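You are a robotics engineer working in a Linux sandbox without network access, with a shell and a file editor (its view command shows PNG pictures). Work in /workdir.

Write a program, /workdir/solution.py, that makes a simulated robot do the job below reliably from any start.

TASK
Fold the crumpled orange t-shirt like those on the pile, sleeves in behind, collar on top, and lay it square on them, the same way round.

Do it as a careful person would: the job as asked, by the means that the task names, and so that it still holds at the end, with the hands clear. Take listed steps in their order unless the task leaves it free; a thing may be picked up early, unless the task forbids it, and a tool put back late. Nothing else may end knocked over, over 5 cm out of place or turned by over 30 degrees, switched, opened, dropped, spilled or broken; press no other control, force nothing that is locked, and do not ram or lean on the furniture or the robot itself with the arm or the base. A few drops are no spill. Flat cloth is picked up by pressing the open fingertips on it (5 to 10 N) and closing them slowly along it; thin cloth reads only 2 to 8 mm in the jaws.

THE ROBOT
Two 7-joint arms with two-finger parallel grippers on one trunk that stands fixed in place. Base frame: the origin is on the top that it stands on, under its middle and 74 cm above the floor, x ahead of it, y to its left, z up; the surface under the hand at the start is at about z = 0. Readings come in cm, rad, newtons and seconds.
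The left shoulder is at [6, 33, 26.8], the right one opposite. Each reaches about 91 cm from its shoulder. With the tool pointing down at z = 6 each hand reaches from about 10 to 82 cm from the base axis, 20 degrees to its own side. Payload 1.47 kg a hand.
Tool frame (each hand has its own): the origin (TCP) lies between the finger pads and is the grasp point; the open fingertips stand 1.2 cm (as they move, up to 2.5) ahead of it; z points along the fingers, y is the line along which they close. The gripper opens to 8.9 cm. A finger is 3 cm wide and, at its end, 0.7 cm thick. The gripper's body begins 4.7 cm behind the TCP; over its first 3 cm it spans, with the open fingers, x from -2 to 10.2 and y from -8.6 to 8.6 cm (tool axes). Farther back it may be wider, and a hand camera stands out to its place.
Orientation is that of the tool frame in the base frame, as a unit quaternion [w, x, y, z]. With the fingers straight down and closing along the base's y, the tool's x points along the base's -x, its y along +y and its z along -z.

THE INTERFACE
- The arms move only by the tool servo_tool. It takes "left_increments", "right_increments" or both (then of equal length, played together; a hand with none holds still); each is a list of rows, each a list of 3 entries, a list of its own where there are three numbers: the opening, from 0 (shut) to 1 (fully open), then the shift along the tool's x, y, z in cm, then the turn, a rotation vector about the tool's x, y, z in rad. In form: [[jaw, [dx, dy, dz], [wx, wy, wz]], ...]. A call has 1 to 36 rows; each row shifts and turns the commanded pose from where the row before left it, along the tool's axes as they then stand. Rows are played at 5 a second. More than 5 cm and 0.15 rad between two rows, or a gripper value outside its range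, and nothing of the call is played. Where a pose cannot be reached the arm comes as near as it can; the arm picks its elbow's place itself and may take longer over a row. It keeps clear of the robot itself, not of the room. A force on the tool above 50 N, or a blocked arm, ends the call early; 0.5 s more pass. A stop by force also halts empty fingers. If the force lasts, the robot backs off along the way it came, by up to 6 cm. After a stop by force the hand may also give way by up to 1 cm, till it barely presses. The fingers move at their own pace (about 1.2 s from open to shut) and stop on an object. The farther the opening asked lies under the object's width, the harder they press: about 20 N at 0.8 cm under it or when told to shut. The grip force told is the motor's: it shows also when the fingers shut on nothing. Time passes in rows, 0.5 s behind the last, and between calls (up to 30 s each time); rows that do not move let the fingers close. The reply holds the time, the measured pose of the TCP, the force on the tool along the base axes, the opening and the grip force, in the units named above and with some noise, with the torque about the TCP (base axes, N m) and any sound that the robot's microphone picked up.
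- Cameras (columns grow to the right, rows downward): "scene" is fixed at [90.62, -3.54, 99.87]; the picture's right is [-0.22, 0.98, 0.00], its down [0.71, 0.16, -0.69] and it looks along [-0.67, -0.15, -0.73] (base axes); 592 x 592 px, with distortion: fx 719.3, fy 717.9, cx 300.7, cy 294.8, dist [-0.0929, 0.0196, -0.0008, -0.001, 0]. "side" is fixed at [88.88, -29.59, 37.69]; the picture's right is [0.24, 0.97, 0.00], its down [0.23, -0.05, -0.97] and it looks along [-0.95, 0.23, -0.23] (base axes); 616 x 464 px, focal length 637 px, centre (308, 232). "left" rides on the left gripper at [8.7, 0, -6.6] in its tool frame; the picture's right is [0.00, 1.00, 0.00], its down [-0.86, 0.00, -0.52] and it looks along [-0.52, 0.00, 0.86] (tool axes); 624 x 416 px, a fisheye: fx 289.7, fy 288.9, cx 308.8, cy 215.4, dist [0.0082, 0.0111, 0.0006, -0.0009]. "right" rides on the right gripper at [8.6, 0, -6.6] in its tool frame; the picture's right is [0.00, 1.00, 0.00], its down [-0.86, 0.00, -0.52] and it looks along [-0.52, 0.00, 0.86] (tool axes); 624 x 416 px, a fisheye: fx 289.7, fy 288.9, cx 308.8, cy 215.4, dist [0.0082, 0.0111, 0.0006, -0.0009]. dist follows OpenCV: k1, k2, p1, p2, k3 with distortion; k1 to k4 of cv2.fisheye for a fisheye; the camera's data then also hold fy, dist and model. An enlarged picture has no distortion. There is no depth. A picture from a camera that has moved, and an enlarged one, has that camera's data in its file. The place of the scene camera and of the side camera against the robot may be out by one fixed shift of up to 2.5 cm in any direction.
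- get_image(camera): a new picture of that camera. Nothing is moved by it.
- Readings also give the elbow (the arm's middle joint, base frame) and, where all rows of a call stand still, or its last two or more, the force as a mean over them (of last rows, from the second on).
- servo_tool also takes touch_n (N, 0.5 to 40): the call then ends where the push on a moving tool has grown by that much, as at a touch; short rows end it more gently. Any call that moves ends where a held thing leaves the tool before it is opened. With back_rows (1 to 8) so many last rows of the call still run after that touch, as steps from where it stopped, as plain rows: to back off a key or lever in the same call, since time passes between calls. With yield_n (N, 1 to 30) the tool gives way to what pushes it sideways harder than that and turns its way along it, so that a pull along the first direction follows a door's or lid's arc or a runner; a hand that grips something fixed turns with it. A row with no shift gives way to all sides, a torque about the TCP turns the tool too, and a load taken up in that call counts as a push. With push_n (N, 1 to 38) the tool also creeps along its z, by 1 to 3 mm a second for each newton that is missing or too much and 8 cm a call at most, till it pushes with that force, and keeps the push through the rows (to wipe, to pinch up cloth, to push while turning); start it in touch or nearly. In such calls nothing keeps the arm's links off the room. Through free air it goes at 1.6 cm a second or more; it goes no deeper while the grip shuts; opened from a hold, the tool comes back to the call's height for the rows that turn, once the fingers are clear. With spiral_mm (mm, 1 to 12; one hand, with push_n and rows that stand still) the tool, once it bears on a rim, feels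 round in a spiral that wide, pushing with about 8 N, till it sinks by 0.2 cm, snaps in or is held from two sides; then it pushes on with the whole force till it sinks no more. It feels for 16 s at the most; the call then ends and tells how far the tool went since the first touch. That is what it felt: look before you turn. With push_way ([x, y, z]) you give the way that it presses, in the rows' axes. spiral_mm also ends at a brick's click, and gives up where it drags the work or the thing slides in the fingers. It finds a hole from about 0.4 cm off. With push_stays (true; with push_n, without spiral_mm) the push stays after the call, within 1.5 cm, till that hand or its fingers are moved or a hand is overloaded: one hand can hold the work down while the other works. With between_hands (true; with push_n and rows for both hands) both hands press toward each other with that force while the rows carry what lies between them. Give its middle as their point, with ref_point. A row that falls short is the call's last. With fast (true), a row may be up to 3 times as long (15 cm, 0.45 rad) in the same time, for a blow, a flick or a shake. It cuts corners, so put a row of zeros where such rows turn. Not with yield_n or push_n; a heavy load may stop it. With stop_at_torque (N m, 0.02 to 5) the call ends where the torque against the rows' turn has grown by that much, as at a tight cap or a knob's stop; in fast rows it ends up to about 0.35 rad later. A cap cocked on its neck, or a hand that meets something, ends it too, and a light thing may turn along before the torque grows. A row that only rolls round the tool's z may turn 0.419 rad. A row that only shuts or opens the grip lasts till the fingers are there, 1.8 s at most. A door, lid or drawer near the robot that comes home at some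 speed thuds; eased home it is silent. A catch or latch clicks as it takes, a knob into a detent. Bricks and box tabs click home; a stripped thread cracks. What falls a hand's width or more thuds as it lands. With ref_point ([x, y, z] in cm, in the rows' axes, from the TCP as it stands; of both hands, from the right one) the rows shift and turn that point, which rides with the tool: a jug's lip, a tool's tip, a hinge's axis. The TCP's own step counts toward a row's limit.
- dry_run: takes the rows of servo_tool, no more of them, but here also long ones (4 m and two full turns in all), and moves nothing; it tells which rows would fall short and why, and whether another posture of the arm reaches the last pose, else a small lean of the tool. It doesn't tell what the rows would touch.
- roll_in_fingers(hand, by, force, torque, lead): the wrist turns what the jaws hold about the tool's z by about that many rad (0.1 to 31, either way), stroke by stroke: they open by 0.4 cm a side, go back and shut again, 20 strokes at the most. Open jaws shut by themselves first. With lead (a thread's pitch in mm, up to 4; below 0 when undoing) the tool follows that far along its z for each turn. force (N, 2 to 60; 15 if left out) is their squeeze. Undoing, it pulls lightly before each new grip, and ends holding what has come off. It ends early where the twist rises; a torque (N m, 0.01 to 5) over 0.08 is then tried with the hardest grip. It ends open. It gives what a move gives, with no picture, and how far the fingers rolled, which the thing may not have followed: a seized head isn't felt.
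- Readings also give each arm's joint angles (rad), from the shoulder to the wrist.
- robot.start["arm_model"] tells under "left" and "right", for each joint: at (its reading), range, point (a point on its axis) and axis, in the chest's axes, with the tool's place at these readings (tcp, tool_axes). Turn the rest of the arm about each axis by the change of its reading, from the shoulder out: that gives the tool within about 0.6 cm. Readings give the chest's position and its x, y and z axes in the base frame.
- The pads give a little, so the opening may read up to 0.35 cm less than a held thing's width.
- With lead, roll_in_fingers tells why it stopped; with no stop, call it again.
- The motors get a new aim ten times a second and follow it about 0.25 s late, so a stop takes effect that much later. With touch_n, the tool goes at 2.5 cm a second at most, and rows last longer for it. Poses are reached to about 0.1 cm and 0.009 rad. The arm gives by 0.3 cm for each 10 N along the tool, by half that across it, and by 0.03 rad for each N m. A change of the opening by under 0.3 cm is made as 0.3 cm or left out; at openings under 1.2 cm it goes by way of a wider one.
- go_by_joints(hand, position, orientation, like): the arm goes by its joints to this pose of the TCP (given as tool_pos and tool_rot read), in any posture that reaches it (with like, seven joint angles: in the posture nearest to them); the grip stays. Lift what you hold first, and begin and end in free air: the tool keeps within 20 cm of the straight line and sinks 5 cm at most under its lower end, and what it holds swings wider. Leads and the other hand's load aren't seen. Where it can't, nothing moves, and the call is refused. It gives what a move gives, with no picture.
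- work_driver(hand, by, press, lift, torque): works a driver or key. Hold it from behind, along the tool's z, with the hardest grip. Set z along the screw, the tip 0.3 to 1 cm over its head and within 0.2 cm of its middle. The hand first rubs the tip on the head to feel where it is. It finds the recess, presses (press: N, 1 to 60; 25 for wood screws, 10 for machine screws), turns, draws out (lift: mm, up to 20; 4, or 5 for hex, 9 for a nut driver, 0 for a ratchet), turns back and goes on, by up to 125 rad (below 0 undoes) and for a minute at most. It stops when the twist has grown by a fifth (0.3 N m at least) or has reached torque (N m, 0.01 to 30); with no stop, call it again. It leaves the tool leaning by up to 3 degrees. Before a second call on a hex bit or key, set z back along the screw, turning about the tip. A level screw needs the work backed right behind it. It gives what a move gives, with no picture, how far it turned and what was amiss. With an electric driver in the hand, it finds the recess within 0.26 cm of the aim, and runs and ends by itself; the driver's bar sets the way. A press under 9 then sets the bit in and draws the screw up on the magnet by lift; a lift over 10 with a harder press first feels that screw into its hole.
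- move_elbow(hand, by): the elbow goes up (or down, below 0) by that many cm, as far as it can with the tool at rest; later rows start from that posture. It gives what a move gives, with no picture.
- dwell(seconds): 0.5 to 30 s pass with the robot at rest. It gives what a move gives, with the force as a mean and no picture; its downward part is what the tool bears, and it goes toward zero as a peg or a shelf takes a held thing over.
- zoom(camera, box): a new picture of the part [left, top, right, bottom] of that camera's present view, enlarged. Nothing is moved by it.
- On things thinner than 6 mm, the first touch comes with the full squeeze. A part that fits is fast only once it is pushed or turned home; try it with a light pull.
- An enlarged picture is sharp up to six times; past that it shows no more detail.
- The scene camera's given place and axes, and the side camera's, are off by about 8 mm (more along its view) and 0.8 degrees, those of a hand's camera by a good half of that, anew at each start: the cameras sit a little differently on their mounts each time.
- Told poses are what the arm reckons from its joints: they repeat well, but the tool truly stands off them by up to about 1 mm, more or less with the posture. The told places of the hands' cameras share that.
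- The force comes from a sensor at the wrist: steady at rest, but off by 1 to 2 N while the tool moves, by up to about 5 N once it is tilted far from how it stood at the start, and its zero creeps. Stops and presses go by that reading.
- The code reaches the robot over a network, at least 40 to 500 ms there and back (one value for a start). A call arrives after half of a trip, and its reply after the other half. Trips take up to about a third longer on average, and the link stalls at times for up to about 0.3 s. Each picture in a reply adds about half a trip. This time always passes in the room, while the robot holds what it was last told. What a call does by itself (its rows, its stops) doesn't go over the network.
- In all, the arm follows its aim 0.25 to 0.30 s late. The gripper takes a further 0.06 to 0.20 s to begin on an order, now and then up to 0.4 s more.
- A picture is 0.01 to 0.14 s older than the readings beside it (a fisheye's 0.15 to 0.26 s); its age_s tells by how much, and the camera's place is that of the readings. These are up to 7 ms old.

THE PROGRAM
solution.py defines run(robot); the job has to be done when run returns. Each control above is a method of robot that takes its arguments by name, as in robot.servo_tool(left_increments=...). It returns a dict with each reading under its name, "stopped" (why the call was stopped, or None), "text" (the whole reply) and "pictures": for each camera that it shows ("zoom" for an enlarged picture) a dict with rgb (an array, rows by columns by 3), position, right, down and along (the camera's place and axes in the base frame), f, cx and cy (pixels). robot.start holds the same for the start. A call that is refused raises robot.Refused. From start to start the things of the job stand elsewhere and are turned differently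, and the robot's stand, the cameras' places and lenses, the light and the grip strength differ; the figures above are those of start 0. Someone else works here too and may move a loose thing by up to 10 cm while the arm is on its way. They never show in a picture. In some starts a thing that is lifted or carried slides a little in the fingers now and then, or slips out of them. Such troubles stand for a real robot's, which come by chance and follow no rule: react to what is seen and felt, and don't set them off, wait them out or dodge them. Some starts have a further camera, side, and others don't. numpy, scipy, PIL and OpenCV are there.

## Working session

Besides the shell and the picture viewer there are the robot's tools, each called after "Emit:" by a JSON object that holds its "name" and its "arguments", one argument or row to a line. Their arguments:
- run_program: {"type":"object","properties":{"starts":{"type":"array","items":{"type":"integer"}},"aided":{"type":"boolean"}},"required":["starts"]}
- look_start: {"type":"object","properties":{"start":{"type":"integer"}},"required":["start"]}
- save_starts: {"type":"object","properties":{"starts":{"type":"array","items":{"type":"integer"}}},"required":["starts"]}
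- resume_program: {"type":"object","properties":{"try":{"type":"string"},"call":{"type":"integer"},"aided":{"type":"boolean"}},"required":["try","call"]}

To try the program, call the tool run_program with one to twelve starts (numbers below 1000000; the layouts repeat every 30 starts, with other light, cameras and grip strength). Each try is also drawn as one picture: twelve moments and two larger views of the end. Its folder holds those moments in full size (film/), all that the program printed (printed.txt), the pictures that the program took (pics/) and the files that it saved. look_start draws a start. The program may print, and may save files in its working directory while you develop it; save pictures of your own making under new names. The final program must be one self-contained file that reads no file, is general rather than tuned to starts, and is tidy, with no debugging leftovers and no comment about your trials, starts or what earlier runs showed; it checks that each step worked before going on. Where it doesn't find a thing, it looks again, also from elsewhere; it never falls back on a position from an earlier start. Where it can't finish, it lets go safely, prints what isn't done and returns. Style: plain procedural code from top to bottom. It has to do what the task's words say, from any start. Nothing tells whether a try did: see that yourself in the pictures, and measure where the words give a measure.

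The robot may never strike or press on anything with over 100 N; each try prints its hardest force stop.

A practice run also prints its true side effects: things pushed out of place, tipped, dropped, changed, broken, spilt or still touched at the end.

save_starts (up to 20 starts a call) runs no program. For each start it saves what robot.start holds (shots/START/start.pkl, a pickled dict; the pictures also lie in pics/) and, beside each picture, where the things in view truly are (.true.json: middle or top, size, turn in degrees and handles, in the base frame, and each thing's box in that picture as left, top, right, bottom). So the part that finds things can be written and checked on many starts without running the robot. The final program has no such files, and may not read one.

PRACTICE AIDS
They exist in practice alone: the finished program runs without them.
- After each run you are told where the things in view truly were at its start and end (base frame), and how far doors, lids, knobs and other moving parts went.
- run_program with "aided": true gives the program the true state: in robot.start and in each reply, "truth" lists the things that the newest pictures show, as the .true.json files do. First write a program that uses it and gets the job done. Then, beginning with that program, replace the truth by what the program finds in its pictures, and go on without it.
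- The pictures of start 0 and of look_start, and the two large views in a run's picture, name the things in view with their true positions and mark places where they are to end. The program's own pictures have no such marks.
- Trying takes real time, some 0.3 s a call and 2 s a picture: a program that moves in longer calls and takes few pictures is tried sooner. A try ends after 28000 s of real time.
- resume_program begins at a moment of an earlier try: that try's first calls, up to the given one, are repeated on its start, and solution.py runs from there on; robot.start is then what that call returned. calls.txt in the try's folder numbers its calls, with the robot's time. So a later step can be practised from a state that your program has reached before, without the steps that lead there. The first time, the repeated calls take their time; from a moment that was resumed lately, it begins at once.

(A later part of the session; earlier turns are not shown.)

View /workdir/dev/b.png

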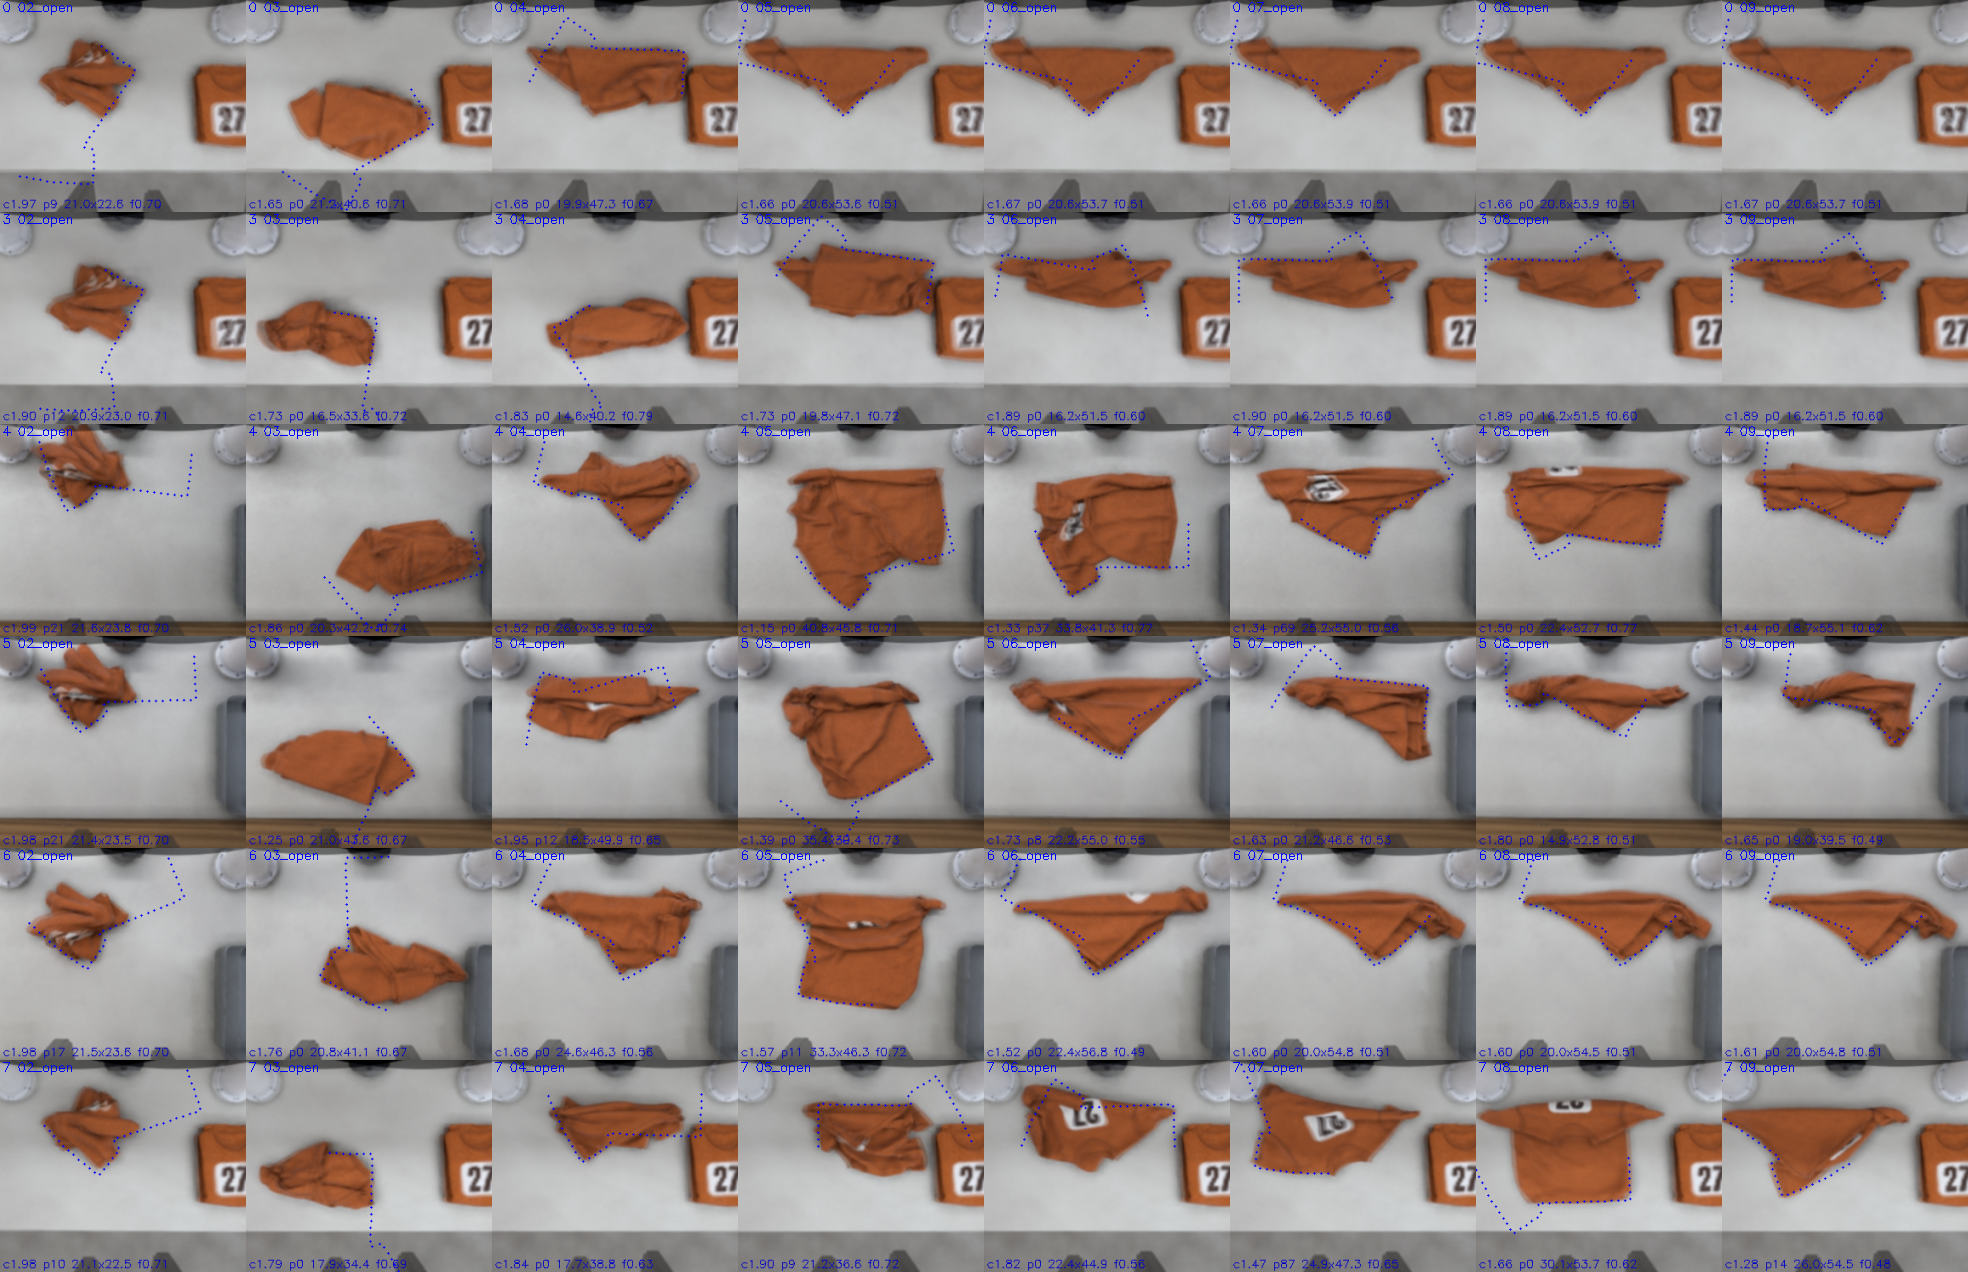

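View /workdir/dev/a.png

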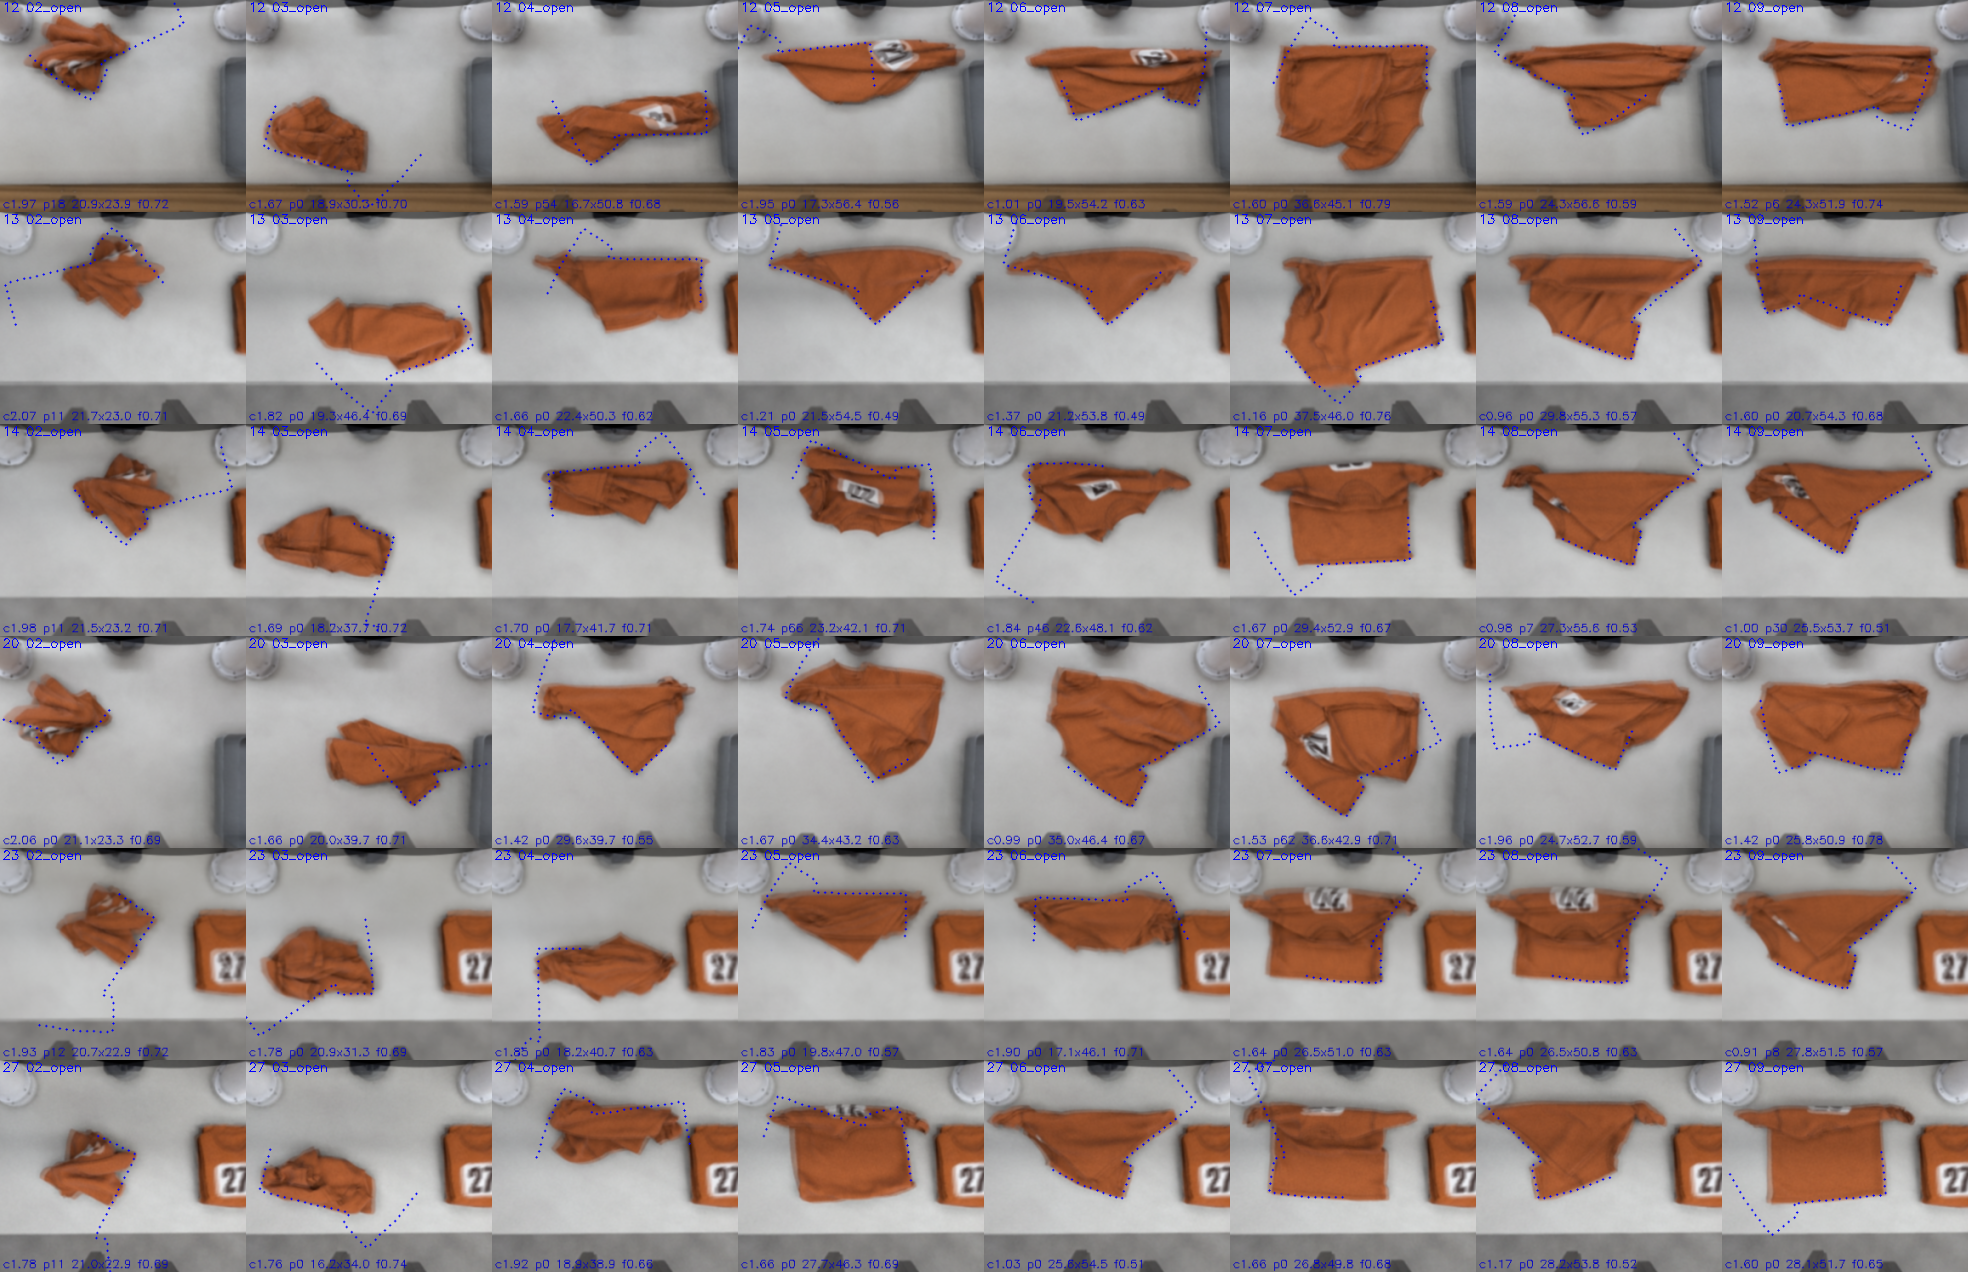

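```bash
cd /workdir; ls; wc -l dev/*.py; cat dev/p1_motion.py
```

```text
dev
pics
runs
shots
solution.py
start0
    7 dev/a.py
   28 dev/cam.py
   21 dev/e1.py
   43 dev/e2.py
  176 dev/e3.py
   34 dev/fake.py
   15 dev/kin.py
  123 dev/lib0.py
   18 dev/mont.py
   45 dev/off.py
   45 dev/p0_dev.py
  288 dev/p1_motion.py
   47 dev/p2_old.py
  217 dev/p2_view.py
  185 dev/p3_hands.py
  363 dev/p4_steps.py
   18 dev/replay.py
   15 dev/rows.py
   14 dev/sheet.py
   34 dev/synth.py
    4 dev/variants.py
 1740 total
import numpy as np
import cv2
from scipy import ndimage
from scipy.spatial import cKDTree
from scipy.spatial.transform import Rotation as Rot

# A pose is [x, y, z, yaw, lean x, lean y, jaw] in cm and degrees; x, y and z are those of the shut
# fingertips. With no lean the fingers point straight down; the lean is the way that the wrist tips
# over. Yaw is not wrapped.
HANDS = ("left", "right")
SIDE = {"left": 1, "right": -1}
FINGERTIPS = np.array([0, 0, 2.45])  # in the tool frame, with the jaws half shut or more
FULL_OPENING = 8.9
FINGERS_DOWN = np.diag([-1.0, 1.0, -1.0])
# Balls that cover an arm which stands straight up: link, place from the shoulder, radius.
ARM_BALLS = np.array([
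    (0, 0, 0, -24, 6), (0, 0, 0, -18, 4.8), (0, 0, 0, -12, 4.8), (1, 0, -1, -5, 5), (1, 0, -2, 0, 5),
    (2, 0, 8, 0, 5), (2, 0, 8, 8, 5), (2, 0, 2, 13, 5), (3, 0, 0, 19, 5), (3, 3, -4, 25, 5),
    (3, 5.2, -5, 29.3, 5), (4, 5.2, 5, 29.3, 5), (4, 2, 7, 35, 5), (4, -2.5, 7, 40, 4.5),
    (4, -2.5, 0, 42, 4.8), (5, -2.5, -1, 49, 4.6), (5, -2.5, -5, 56, 4), (5, -2.5, -6.5, 63.6, 4.2),
    (6, -2.5, 1, 63.6, 4.6), (6, -10.1, 0, 62, 4.6), (6, -10.1, 0, 68, 4.4)])
# Balls that cover a gripper, in the tool frame: place, shift along y when fully open, radius.
HAND_BALLS = np.array([
    (0, 0, -14, 0, 4.5), (0, 2.5, -9, 0, 4), (0, -2.5, -9, 0, 4), (-4.5, 0, -9, 0, 2.6), (5, 0, -10, 0, 2),
    (8.7, 0, -7.5, 0, 2.4), (0, 3, -4, 3.8, 1.8), (0, -3, -4, -3.8, 1.8), (0, 0.5, 0, 4.4, 1.5),
    (0, -0.5, 0, -4.4, 1.5)])
RADII = np.r_[ARM_BALLS[:, 4], HAND_BALLS[:, 4]]
MAST = np.array([(0, 0, 1, 4.8), (1, 0, 9, 4), (-5, 0, 9, 3.5)] + [(-0.1 * z, 0, z, 2.5) for z in range(14, 95, 4)])
ROOM = 3.0  # cm that a route should leave to all obstacles

W = {}  # what is known at present: the robot, its last readings, the room


def learn_arms(start):
    """Works out each arm's joint axes in the posture where all joints read zero."""
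    W["arm"] = {}
    for hand in HANDS:
        model = start["arm_model"][hand]
        axes = np.array(model["axis"], float)
        arm = {"axes": axes / np.linalg.norm(axes, axis=1, keepdims=True), "range": np.array(model["range"]),
               "points": np.array(model["point"]) + start["chest position"]}
        turns, shifts = link_frames(arm, -np.array(model["at"])[None])
        turns, shifts = turns[0], shifts[0]
        arm["points"] = np.einsum("kij,kj->ki", turns[:7], arm["points"]) + shifts[:7]
        arm["axes"] = np.einsum("kij,kj->ki", turns[:7], arm["axes"])
        arm["tcp"] = turns[7] @ (np.array(model["tcp"]) + start["chest position"]) + shifts[7]
        arm["tool"] = turns[7] @ np.array(model["tool_axes"]).T
        arm["tips"] = arm["tcp"] + arm["tool"] @ FINGERTIPS
        W["arm"][hand] = arm


def link_frames(arm, q):
    """The turn and shift of every link for each row of joint angles."""
    turns, shifts = [np.tile(np.eye(3), (len(q), 1, 1))], [np.zeros((len(q), 3))]
    for k in range(7):
        cross = np.cross(np.eye(3), arm["axes"][k])
        angle = q[:, k, None, None]
        turn = np.eye(3) + np.sin(angle) * cross + (1 - np.cos(angle)) * (cross @ cross)
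        shifts.append(shifts[-1] + np.einsum("nij,nj->ni", turns[-1], arm["points"][k] - turn @ arm["points"][k]))
        turns.append(turns[-1] @ turn)
    return np.stack(turns, 1), np.stack(shifts, 1)


def orientation(poses):
    poses = np.atleast_2d(poses)
    lean = np.radians(np.c_[-poses[:, 5], poses[:, 4], np.zeros(len(poses))])
    return Rot.from_rotvec(lean) * Rot.from_euler("z", poses[:, 3], degrees=True) * Rot.from_matrix(FINGERS_DOWN)


def tool_turn(hand):
    return Rot.from_quat(np.roll(W["now"][hand + "_tool_rot"], -1))


def joints(hand):
    return np.array(W["now"][hand + "_joint angles"], float)


def foot(hand):
    return W["arm"][hand]["points"][0, :2]


def pose_of(hand):
    """The measured pose, with the yaw counted on as far as the last joint is wound."""
    turn = tool_turn(hand)
    place = W["now"][hand + "_tool_pos"] + turn.apply(FINGERTIPS)
    up = turn.apply([0, 0, -1])
    lean = up[:2] / max(np.hypot(*up[:2]), 1e-9) * np.degrees(np.arccos(np.clip(up[2], -1, 1)))
    across = Rot.from_rotvec(np.radians([lean[1], -lean[0], 0])).apply(turn.apply([0, 1, 0]))
    yaw = np.degrees(np.arctan2(-across[0], across[1]))
    reach = place[:2] + 27 * up[:2] - foot(hand)
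    wound = np.degrees(np.arctan2(reach[1], reach[0]) + SIDE[hand] * joints(hand)[6]) + 180
    return np.r_[place, yaw + 360 * round((wound - yaw) / 360), lean, W["jaw"][hand]]


def follow(hand, q, paths):
    """Joint angles along each path as the servo picks them, and how far it misses each pose."""
    arm, q = W["arm"][hand], np.tile(q, (len(paths), 1))
    aims = orientation(paths.reshape(-1, 7)).as_matrix().reshape(*paths.shape[:2], 3, 3)
    turns, shifts = link_frames(arm, q)
    tips = turns[:, 7] @ arm["tips"] + shifts[:, 7]
    angles, misses = [], []
    for k in range(paths.shape[1]):
        for _ in range(2):
            axes = np.einsum("nkij,kj->nki", turns[:, :7], arm["axes"])
            points = np.einsum("nkij,kj->nki", turns[:, :7], arm["points"]) + shifts[:, :7]
            twist = Rot.from_matrix(aims[:, k] @ (turns[:, 7] @ arm["tool"]).transpose(0, 2, 1)).as_rotvec()
            error = np.c_[(paths[:, k, :3] - tips) / 100, twist]
            jacobian = np.concatenate([np.cross(axes, tips[:, None] - points) / 100, axes], 2)
            gram = jacobian.transpose(0, 2, 1) @ jacobian + 1e-4 * np.eye(6)
            q = q + np.clip(jacobian @ np.linalg.solve(gram, error[..., None]), -0.5, 0.5)[..., 0]
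            turns, shifts = link_frames(arm, q)
            tips = turns[:, 7] @ arm["tips"] + shifts[:, 7]
        angles.append(q)
        misses.append(np.linalg.norm(paths[:, k, :3] - tips, axis=1))
    return np.stack(angles, 1), np.stack(misses, 1)


def balls(hand, q, jaw):
    """The centres of the balls that cover arm and gripper, for each row of joint angles."""
    arm = W["arm"][hand]
    turns, shifts = link_frames(arm, q)
    link = np.r_[ARM_BALLS[:, 0], np.full(len(HAND_BALLS), 7)].astype(int)
    local = HAND_BALLS[:, :3] + jaw[:, None, None] * np.outer(HAND_BALLS[:, 3], [0, 1, 0])
    rest = np.concatenate([np.tile(ARM_BALLS[:, 1:4] + arm["points"][0], (len(q), 1, 1)),
                           local @ arm["tool"].T + arm["tcp"]], 1)
    return np.einsum("nkij,nkj->nki", turns[:, link], rest) + shifts[:, link]


def gaps(a, a_radii, b, b_radii):
    """The least gap between two sets of balls."""
    squares = (a * a).sum(-1)[..., :, None] + (b * b).sum(-1)[..., None, :] - 2 * a @ np.swapaxes(b, -1, -2)
    return (np.sqrt(np.maximum(squares, 0)) - a_radii[:, None] - b_radii).min((-1, -2))


def room_for(hand, paths):
    """The balls at each pose of each path, and the room in cm that is left there to each limit and obstacle."""
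    q, miss = follow(hand, joints(hand), paths)
    c = balls(hand, q.reshape(-1, 7), paths[..., 6].ravel()).reshape(*q.shape[:2], -1, 3)
    low, high = W["arm"][hand]["range"].T
    return c, np.stack([
        5 - 5 * miss,
        75 - np.linalg.norm(c[..., 19, :] - W["arm"][hand]["points"][0], axis=-1),
        25 * np.minimum(q - low, high - q).min(-1),
        np.minimum(gaps(c[..., 16:, :], RADII[16:], c[..., :8, :], RADII[:8]),
                   gaps(c[..., 21:, :], RADII[21:], c[..., 8:15, :], RADII[8:15])),
        gaps(c[..., 5:, :], RADII[5:], MAST[:, :3], MAST[:, 3]),
        np.minimum(c[..., 0] - RADII - W["walls"][0], W["walls"][1] - c[..., 0] - RADII + 1).min(-1),
        2 * (c[..., 5:-2, 2] - RADII[5:-2]).min(-1),
        gaps(c[..., 5:-2, :], RADII[5:-2], W["things"][:, :3], W["things"][:, 3]) + 2], -1)


def spread(hand, routes, counts):
    """Fills in the poses between the corners of each route, from where the hand stands."""
    corners = np.concatenate([np.tile(pose_of(hand), (len(routes), 1, 1)), routes], 1)
    return np.concatenate([a[:, None] + (b - a)[:, None] * (np.arange(1, n + 1) / n)[:, None]
                           for a, b, n in zip(corners.transpose(1, 0, 2), routes.transpose(1, 0, 2), counts)], 1)


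def leg_rows(routes, step, turn):
    """How many rows each leg of the routes takes at so many cm and degrees a row."""
    counts = 1
    for hand, options in routes.items():
        legs = np.diff(np.concatenate([np.tile(pose_of(hand), (len(options), 1, 1)), options], 1), axis=1)
        need = np.maximum(np.linalg.norm(legs[..., :3], axis=-1) / step, np.linalg.norm(legs[..., 3:6], axis=-1) / turn)
        counts = np.maximum(counts, np.ceil(need.max(0)).astype(int))
    return counts


def leeway(*spans):
    """Ways in which a route may be bent: one for each entry, of each corner, that has a span."""
    spans = np.array(spans, float)
    return np.array([np.where(np.arange(spans.size) == k, spans.ravel(), 0).reshape(spans.shape)
                     for k in np.flatnonzero(spans)]).reshape(-1, *spans.shape)


def lack(rooms):
    return np.maximum(ROOM - rooms, 0).reshape(len(rooms), -1)


def bend(routes, ways, counts):
    """Bends both hands' routes, as little as it takes, till they leave room. Gives routes, room and their cost."""
    split = len(ways["left"])
    amounts, best = np.zeros(split + len(ways["right"])), None
    for attempt in range(9):
        bent, c, rooms = {}, {}, {}
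        for hand, own in zip(HANDS, (amounts[:split], amounts[split:])):
            nudges = own + 0.05 * np.eye(len(own) + 1, len(own), -1)
            bent[hand] = routes[hand] + np.tensordot(nudges, ways[hand], 1)
            c[hand], rooms[hand] = room_for(hand, spread(hand, bent[hand], counts))
        lefts = np.r_[0:split + 1, np.zeros(len(amounts) - split, int)]
        rights = np.r_[np.zeros(split + 1, int), 1:len(amounts) - split + 1]
        apart = gaps(c["left"][lefts], RADII, c["right"][rights], RADII)[..., None] - 0.5
        both = np.concatenate([rooms["left"][lefts], rooms["right"][rights], apart], -1)
        room = both[0].min()
        cost = 2 * max(ROOM - room, 0) + 0.1 * amounts @ amounts
        if best is None or cost < best[2]:
            best = {hand: bent[hand][0] for hand in HANDS}, room, cost
            W["explain"] = "it%d bend %.1f " % (attempt, amounts @ amounts) + " ".join("%s%s %.1f@%d" % ("LR="[k // 8], "reach stretch joints self mast walls table things".split()[k % 8] if k < 16 else "", both[0, :, k].min(), np.searchsorted(np.cumsum(counts), both[0, :, k].argmin() + 1)) for k in range(17) if both[0, :, k].min() < 2.2)  #DEV
        if room > ROOM - 0.7 or not len(amounts) or room < -25 + 4 * min(attempt, 5):
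            break
        lacks = lack(both)
        slopes = (lacks[1:] - lacks[0]) / 0.05
        step = np.linalg.solve(slopes @ slopes.T + 0.6 * np.eye(len(amounts)), slopes @ lacks[0] + 0.2 * amounts)
        amounts = amounts - step / max(1, np.abs(step).max() / 0.8)
    return best


def choose(options):
    """Picks and bends a route for each hand, out of its list of (route, ways to bend it, cost)."""
    routes = {hand: np.array([option[0] for option in options[hand]], float) for hand in HANDS}
    counts = leg_rows(routes, 7, 30)
    c, costs = {}, {}
    for hand in HANDS:
        c[hand], rooms = room_for(hand, spread(hand, routes[hand], counts))
        costs[hand] = lack(rooms).max(1) + [option[2] for option in options[hand]]
    crowding = np.array([lack(gaps(each, RADII, c["right"], RADII)).max(1) for each in c["left"]])
    totals, best = np.add.outer(costs["left"], costs["right"]) + 0.7 * crowding, None
    for k in np.argsort(totals, axis=None)[:3]:
        picks = {hand: options[hand][i] for hand, i in zip(HANDS, np.unravel_index(k, totals.shape))}
        picked = {hand: np.array(picks[hand][0], float) for hand in HANDS}
        bent, room, cost = bend(picked, {hand: picks[hand][1] for hand in HANDS},
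                                leg_rows({hand: picked[hand][None] for hand in HANDS}, 7, 30))
        cost += sum(picks[hand][2] for hand in HANDS)
        if best is None or cost < best["cost"]:
            best = {"routes": bent, "room": room, "cost": cost}
            best["explain"] = W["explain"]  #DEV
        if best["room"] > ROOM - 1.2:
            break
    return best


def move(routes, step=4.6, turn=8.0, rows=1, **options):
    """Plays the hands' routes together, at least `rows` rows to a leg. False if the robot stopped short.

    Where cloth slips out of a hand, that is noted and the routes are played to their end."""
    routes = {hand: np.array(route, float).reshape(1, -1, 7) for hand, route in routes.items()}
    counts = np.maximum(leg_rows(routes, step, turn), rows)
    paths = {hand: spread(hand, route, counts)[0] for hand, route in routes.items()}
    longest = 3 if options.get("fast") else 1
    done = 0
    while done < counts.sum():
        parts, increments = {hand: path[done:done + 36] for hand, path in paths.items()}, {}
        for hand, part in parts.items():
            turns = Rot.concatenate([tool_turn(hand), orientation(part)])
            places = np.vstack([pose_of(hand)[:3], part[:, :3]]) - turns.apply(FINGERTIPS)
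            shifts = turns[:-1].inv().apply(np.diff(places, axis=0))
            twists = (turns[:-1].inv() * turns[1:]).as_rotvec()
            shifts[0] *= min(1, 4.95 * longest / max(np.linalg.norm(shifts[0]), 1e-9))
            twists[0] *= min(1, 0.149 * longest / max(np.linalg.norm(twists[0]), 1e-9))
            increments[hand + "_increments"] = [[float(np.clip(jaw, 0, 1)), s.tolist(), t.tolist()]
                                                for jaw, s, t in zip(part[:, 6], shifts, twists)]
        W["now"] = W["robot"].servo_tool(**increments, **options)
        why = W["now"]["stopped"]
        off = sum(np.linalg.norm(part[:, :3] - pose_of(hand)[:3], axis=1) for hand, part in parts.items())
        last = int(np.argmin(off)) if why else len(off) - 1
        W["jaw"].update({hand: float(part[last, 6]) for hand, part in parts.items()})
        note_reply(paths)  #DEV
        if why and "left the tool" in why:
            W["slipped"] = True
        elif why or (off[last] > 2.5 and "push_n" not in options):
            return False
        done += last + 1
    return True


def changed(pose, **parts):
    """A copy of the pose with some of xy, z, yaw, lean and jaw replaced."""
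    pose = np.array(pose, float)
    for name, where in (("xy", slice(0, 2)), ("z", 2), ("yaw", 3), ("lean", slice(4, 6)), ("jaw", 6)):
        if name in parts:
            pose[where] = parts[name]
    return pose


def heading(degrees):
    return np.array([np.cos(np.radians(degrees)), np.sin(np.radians(degrees))])


def bearing(vector):
    return np.degrees(np.arctan2(vector[1], vector[0]))


def unit(vector):
    return np.asarray(vector, float) / max(np.linalg.norm(vector), 1e-9)


def normal(vector):
    return np.array([-vector[1], vector[0]])
```

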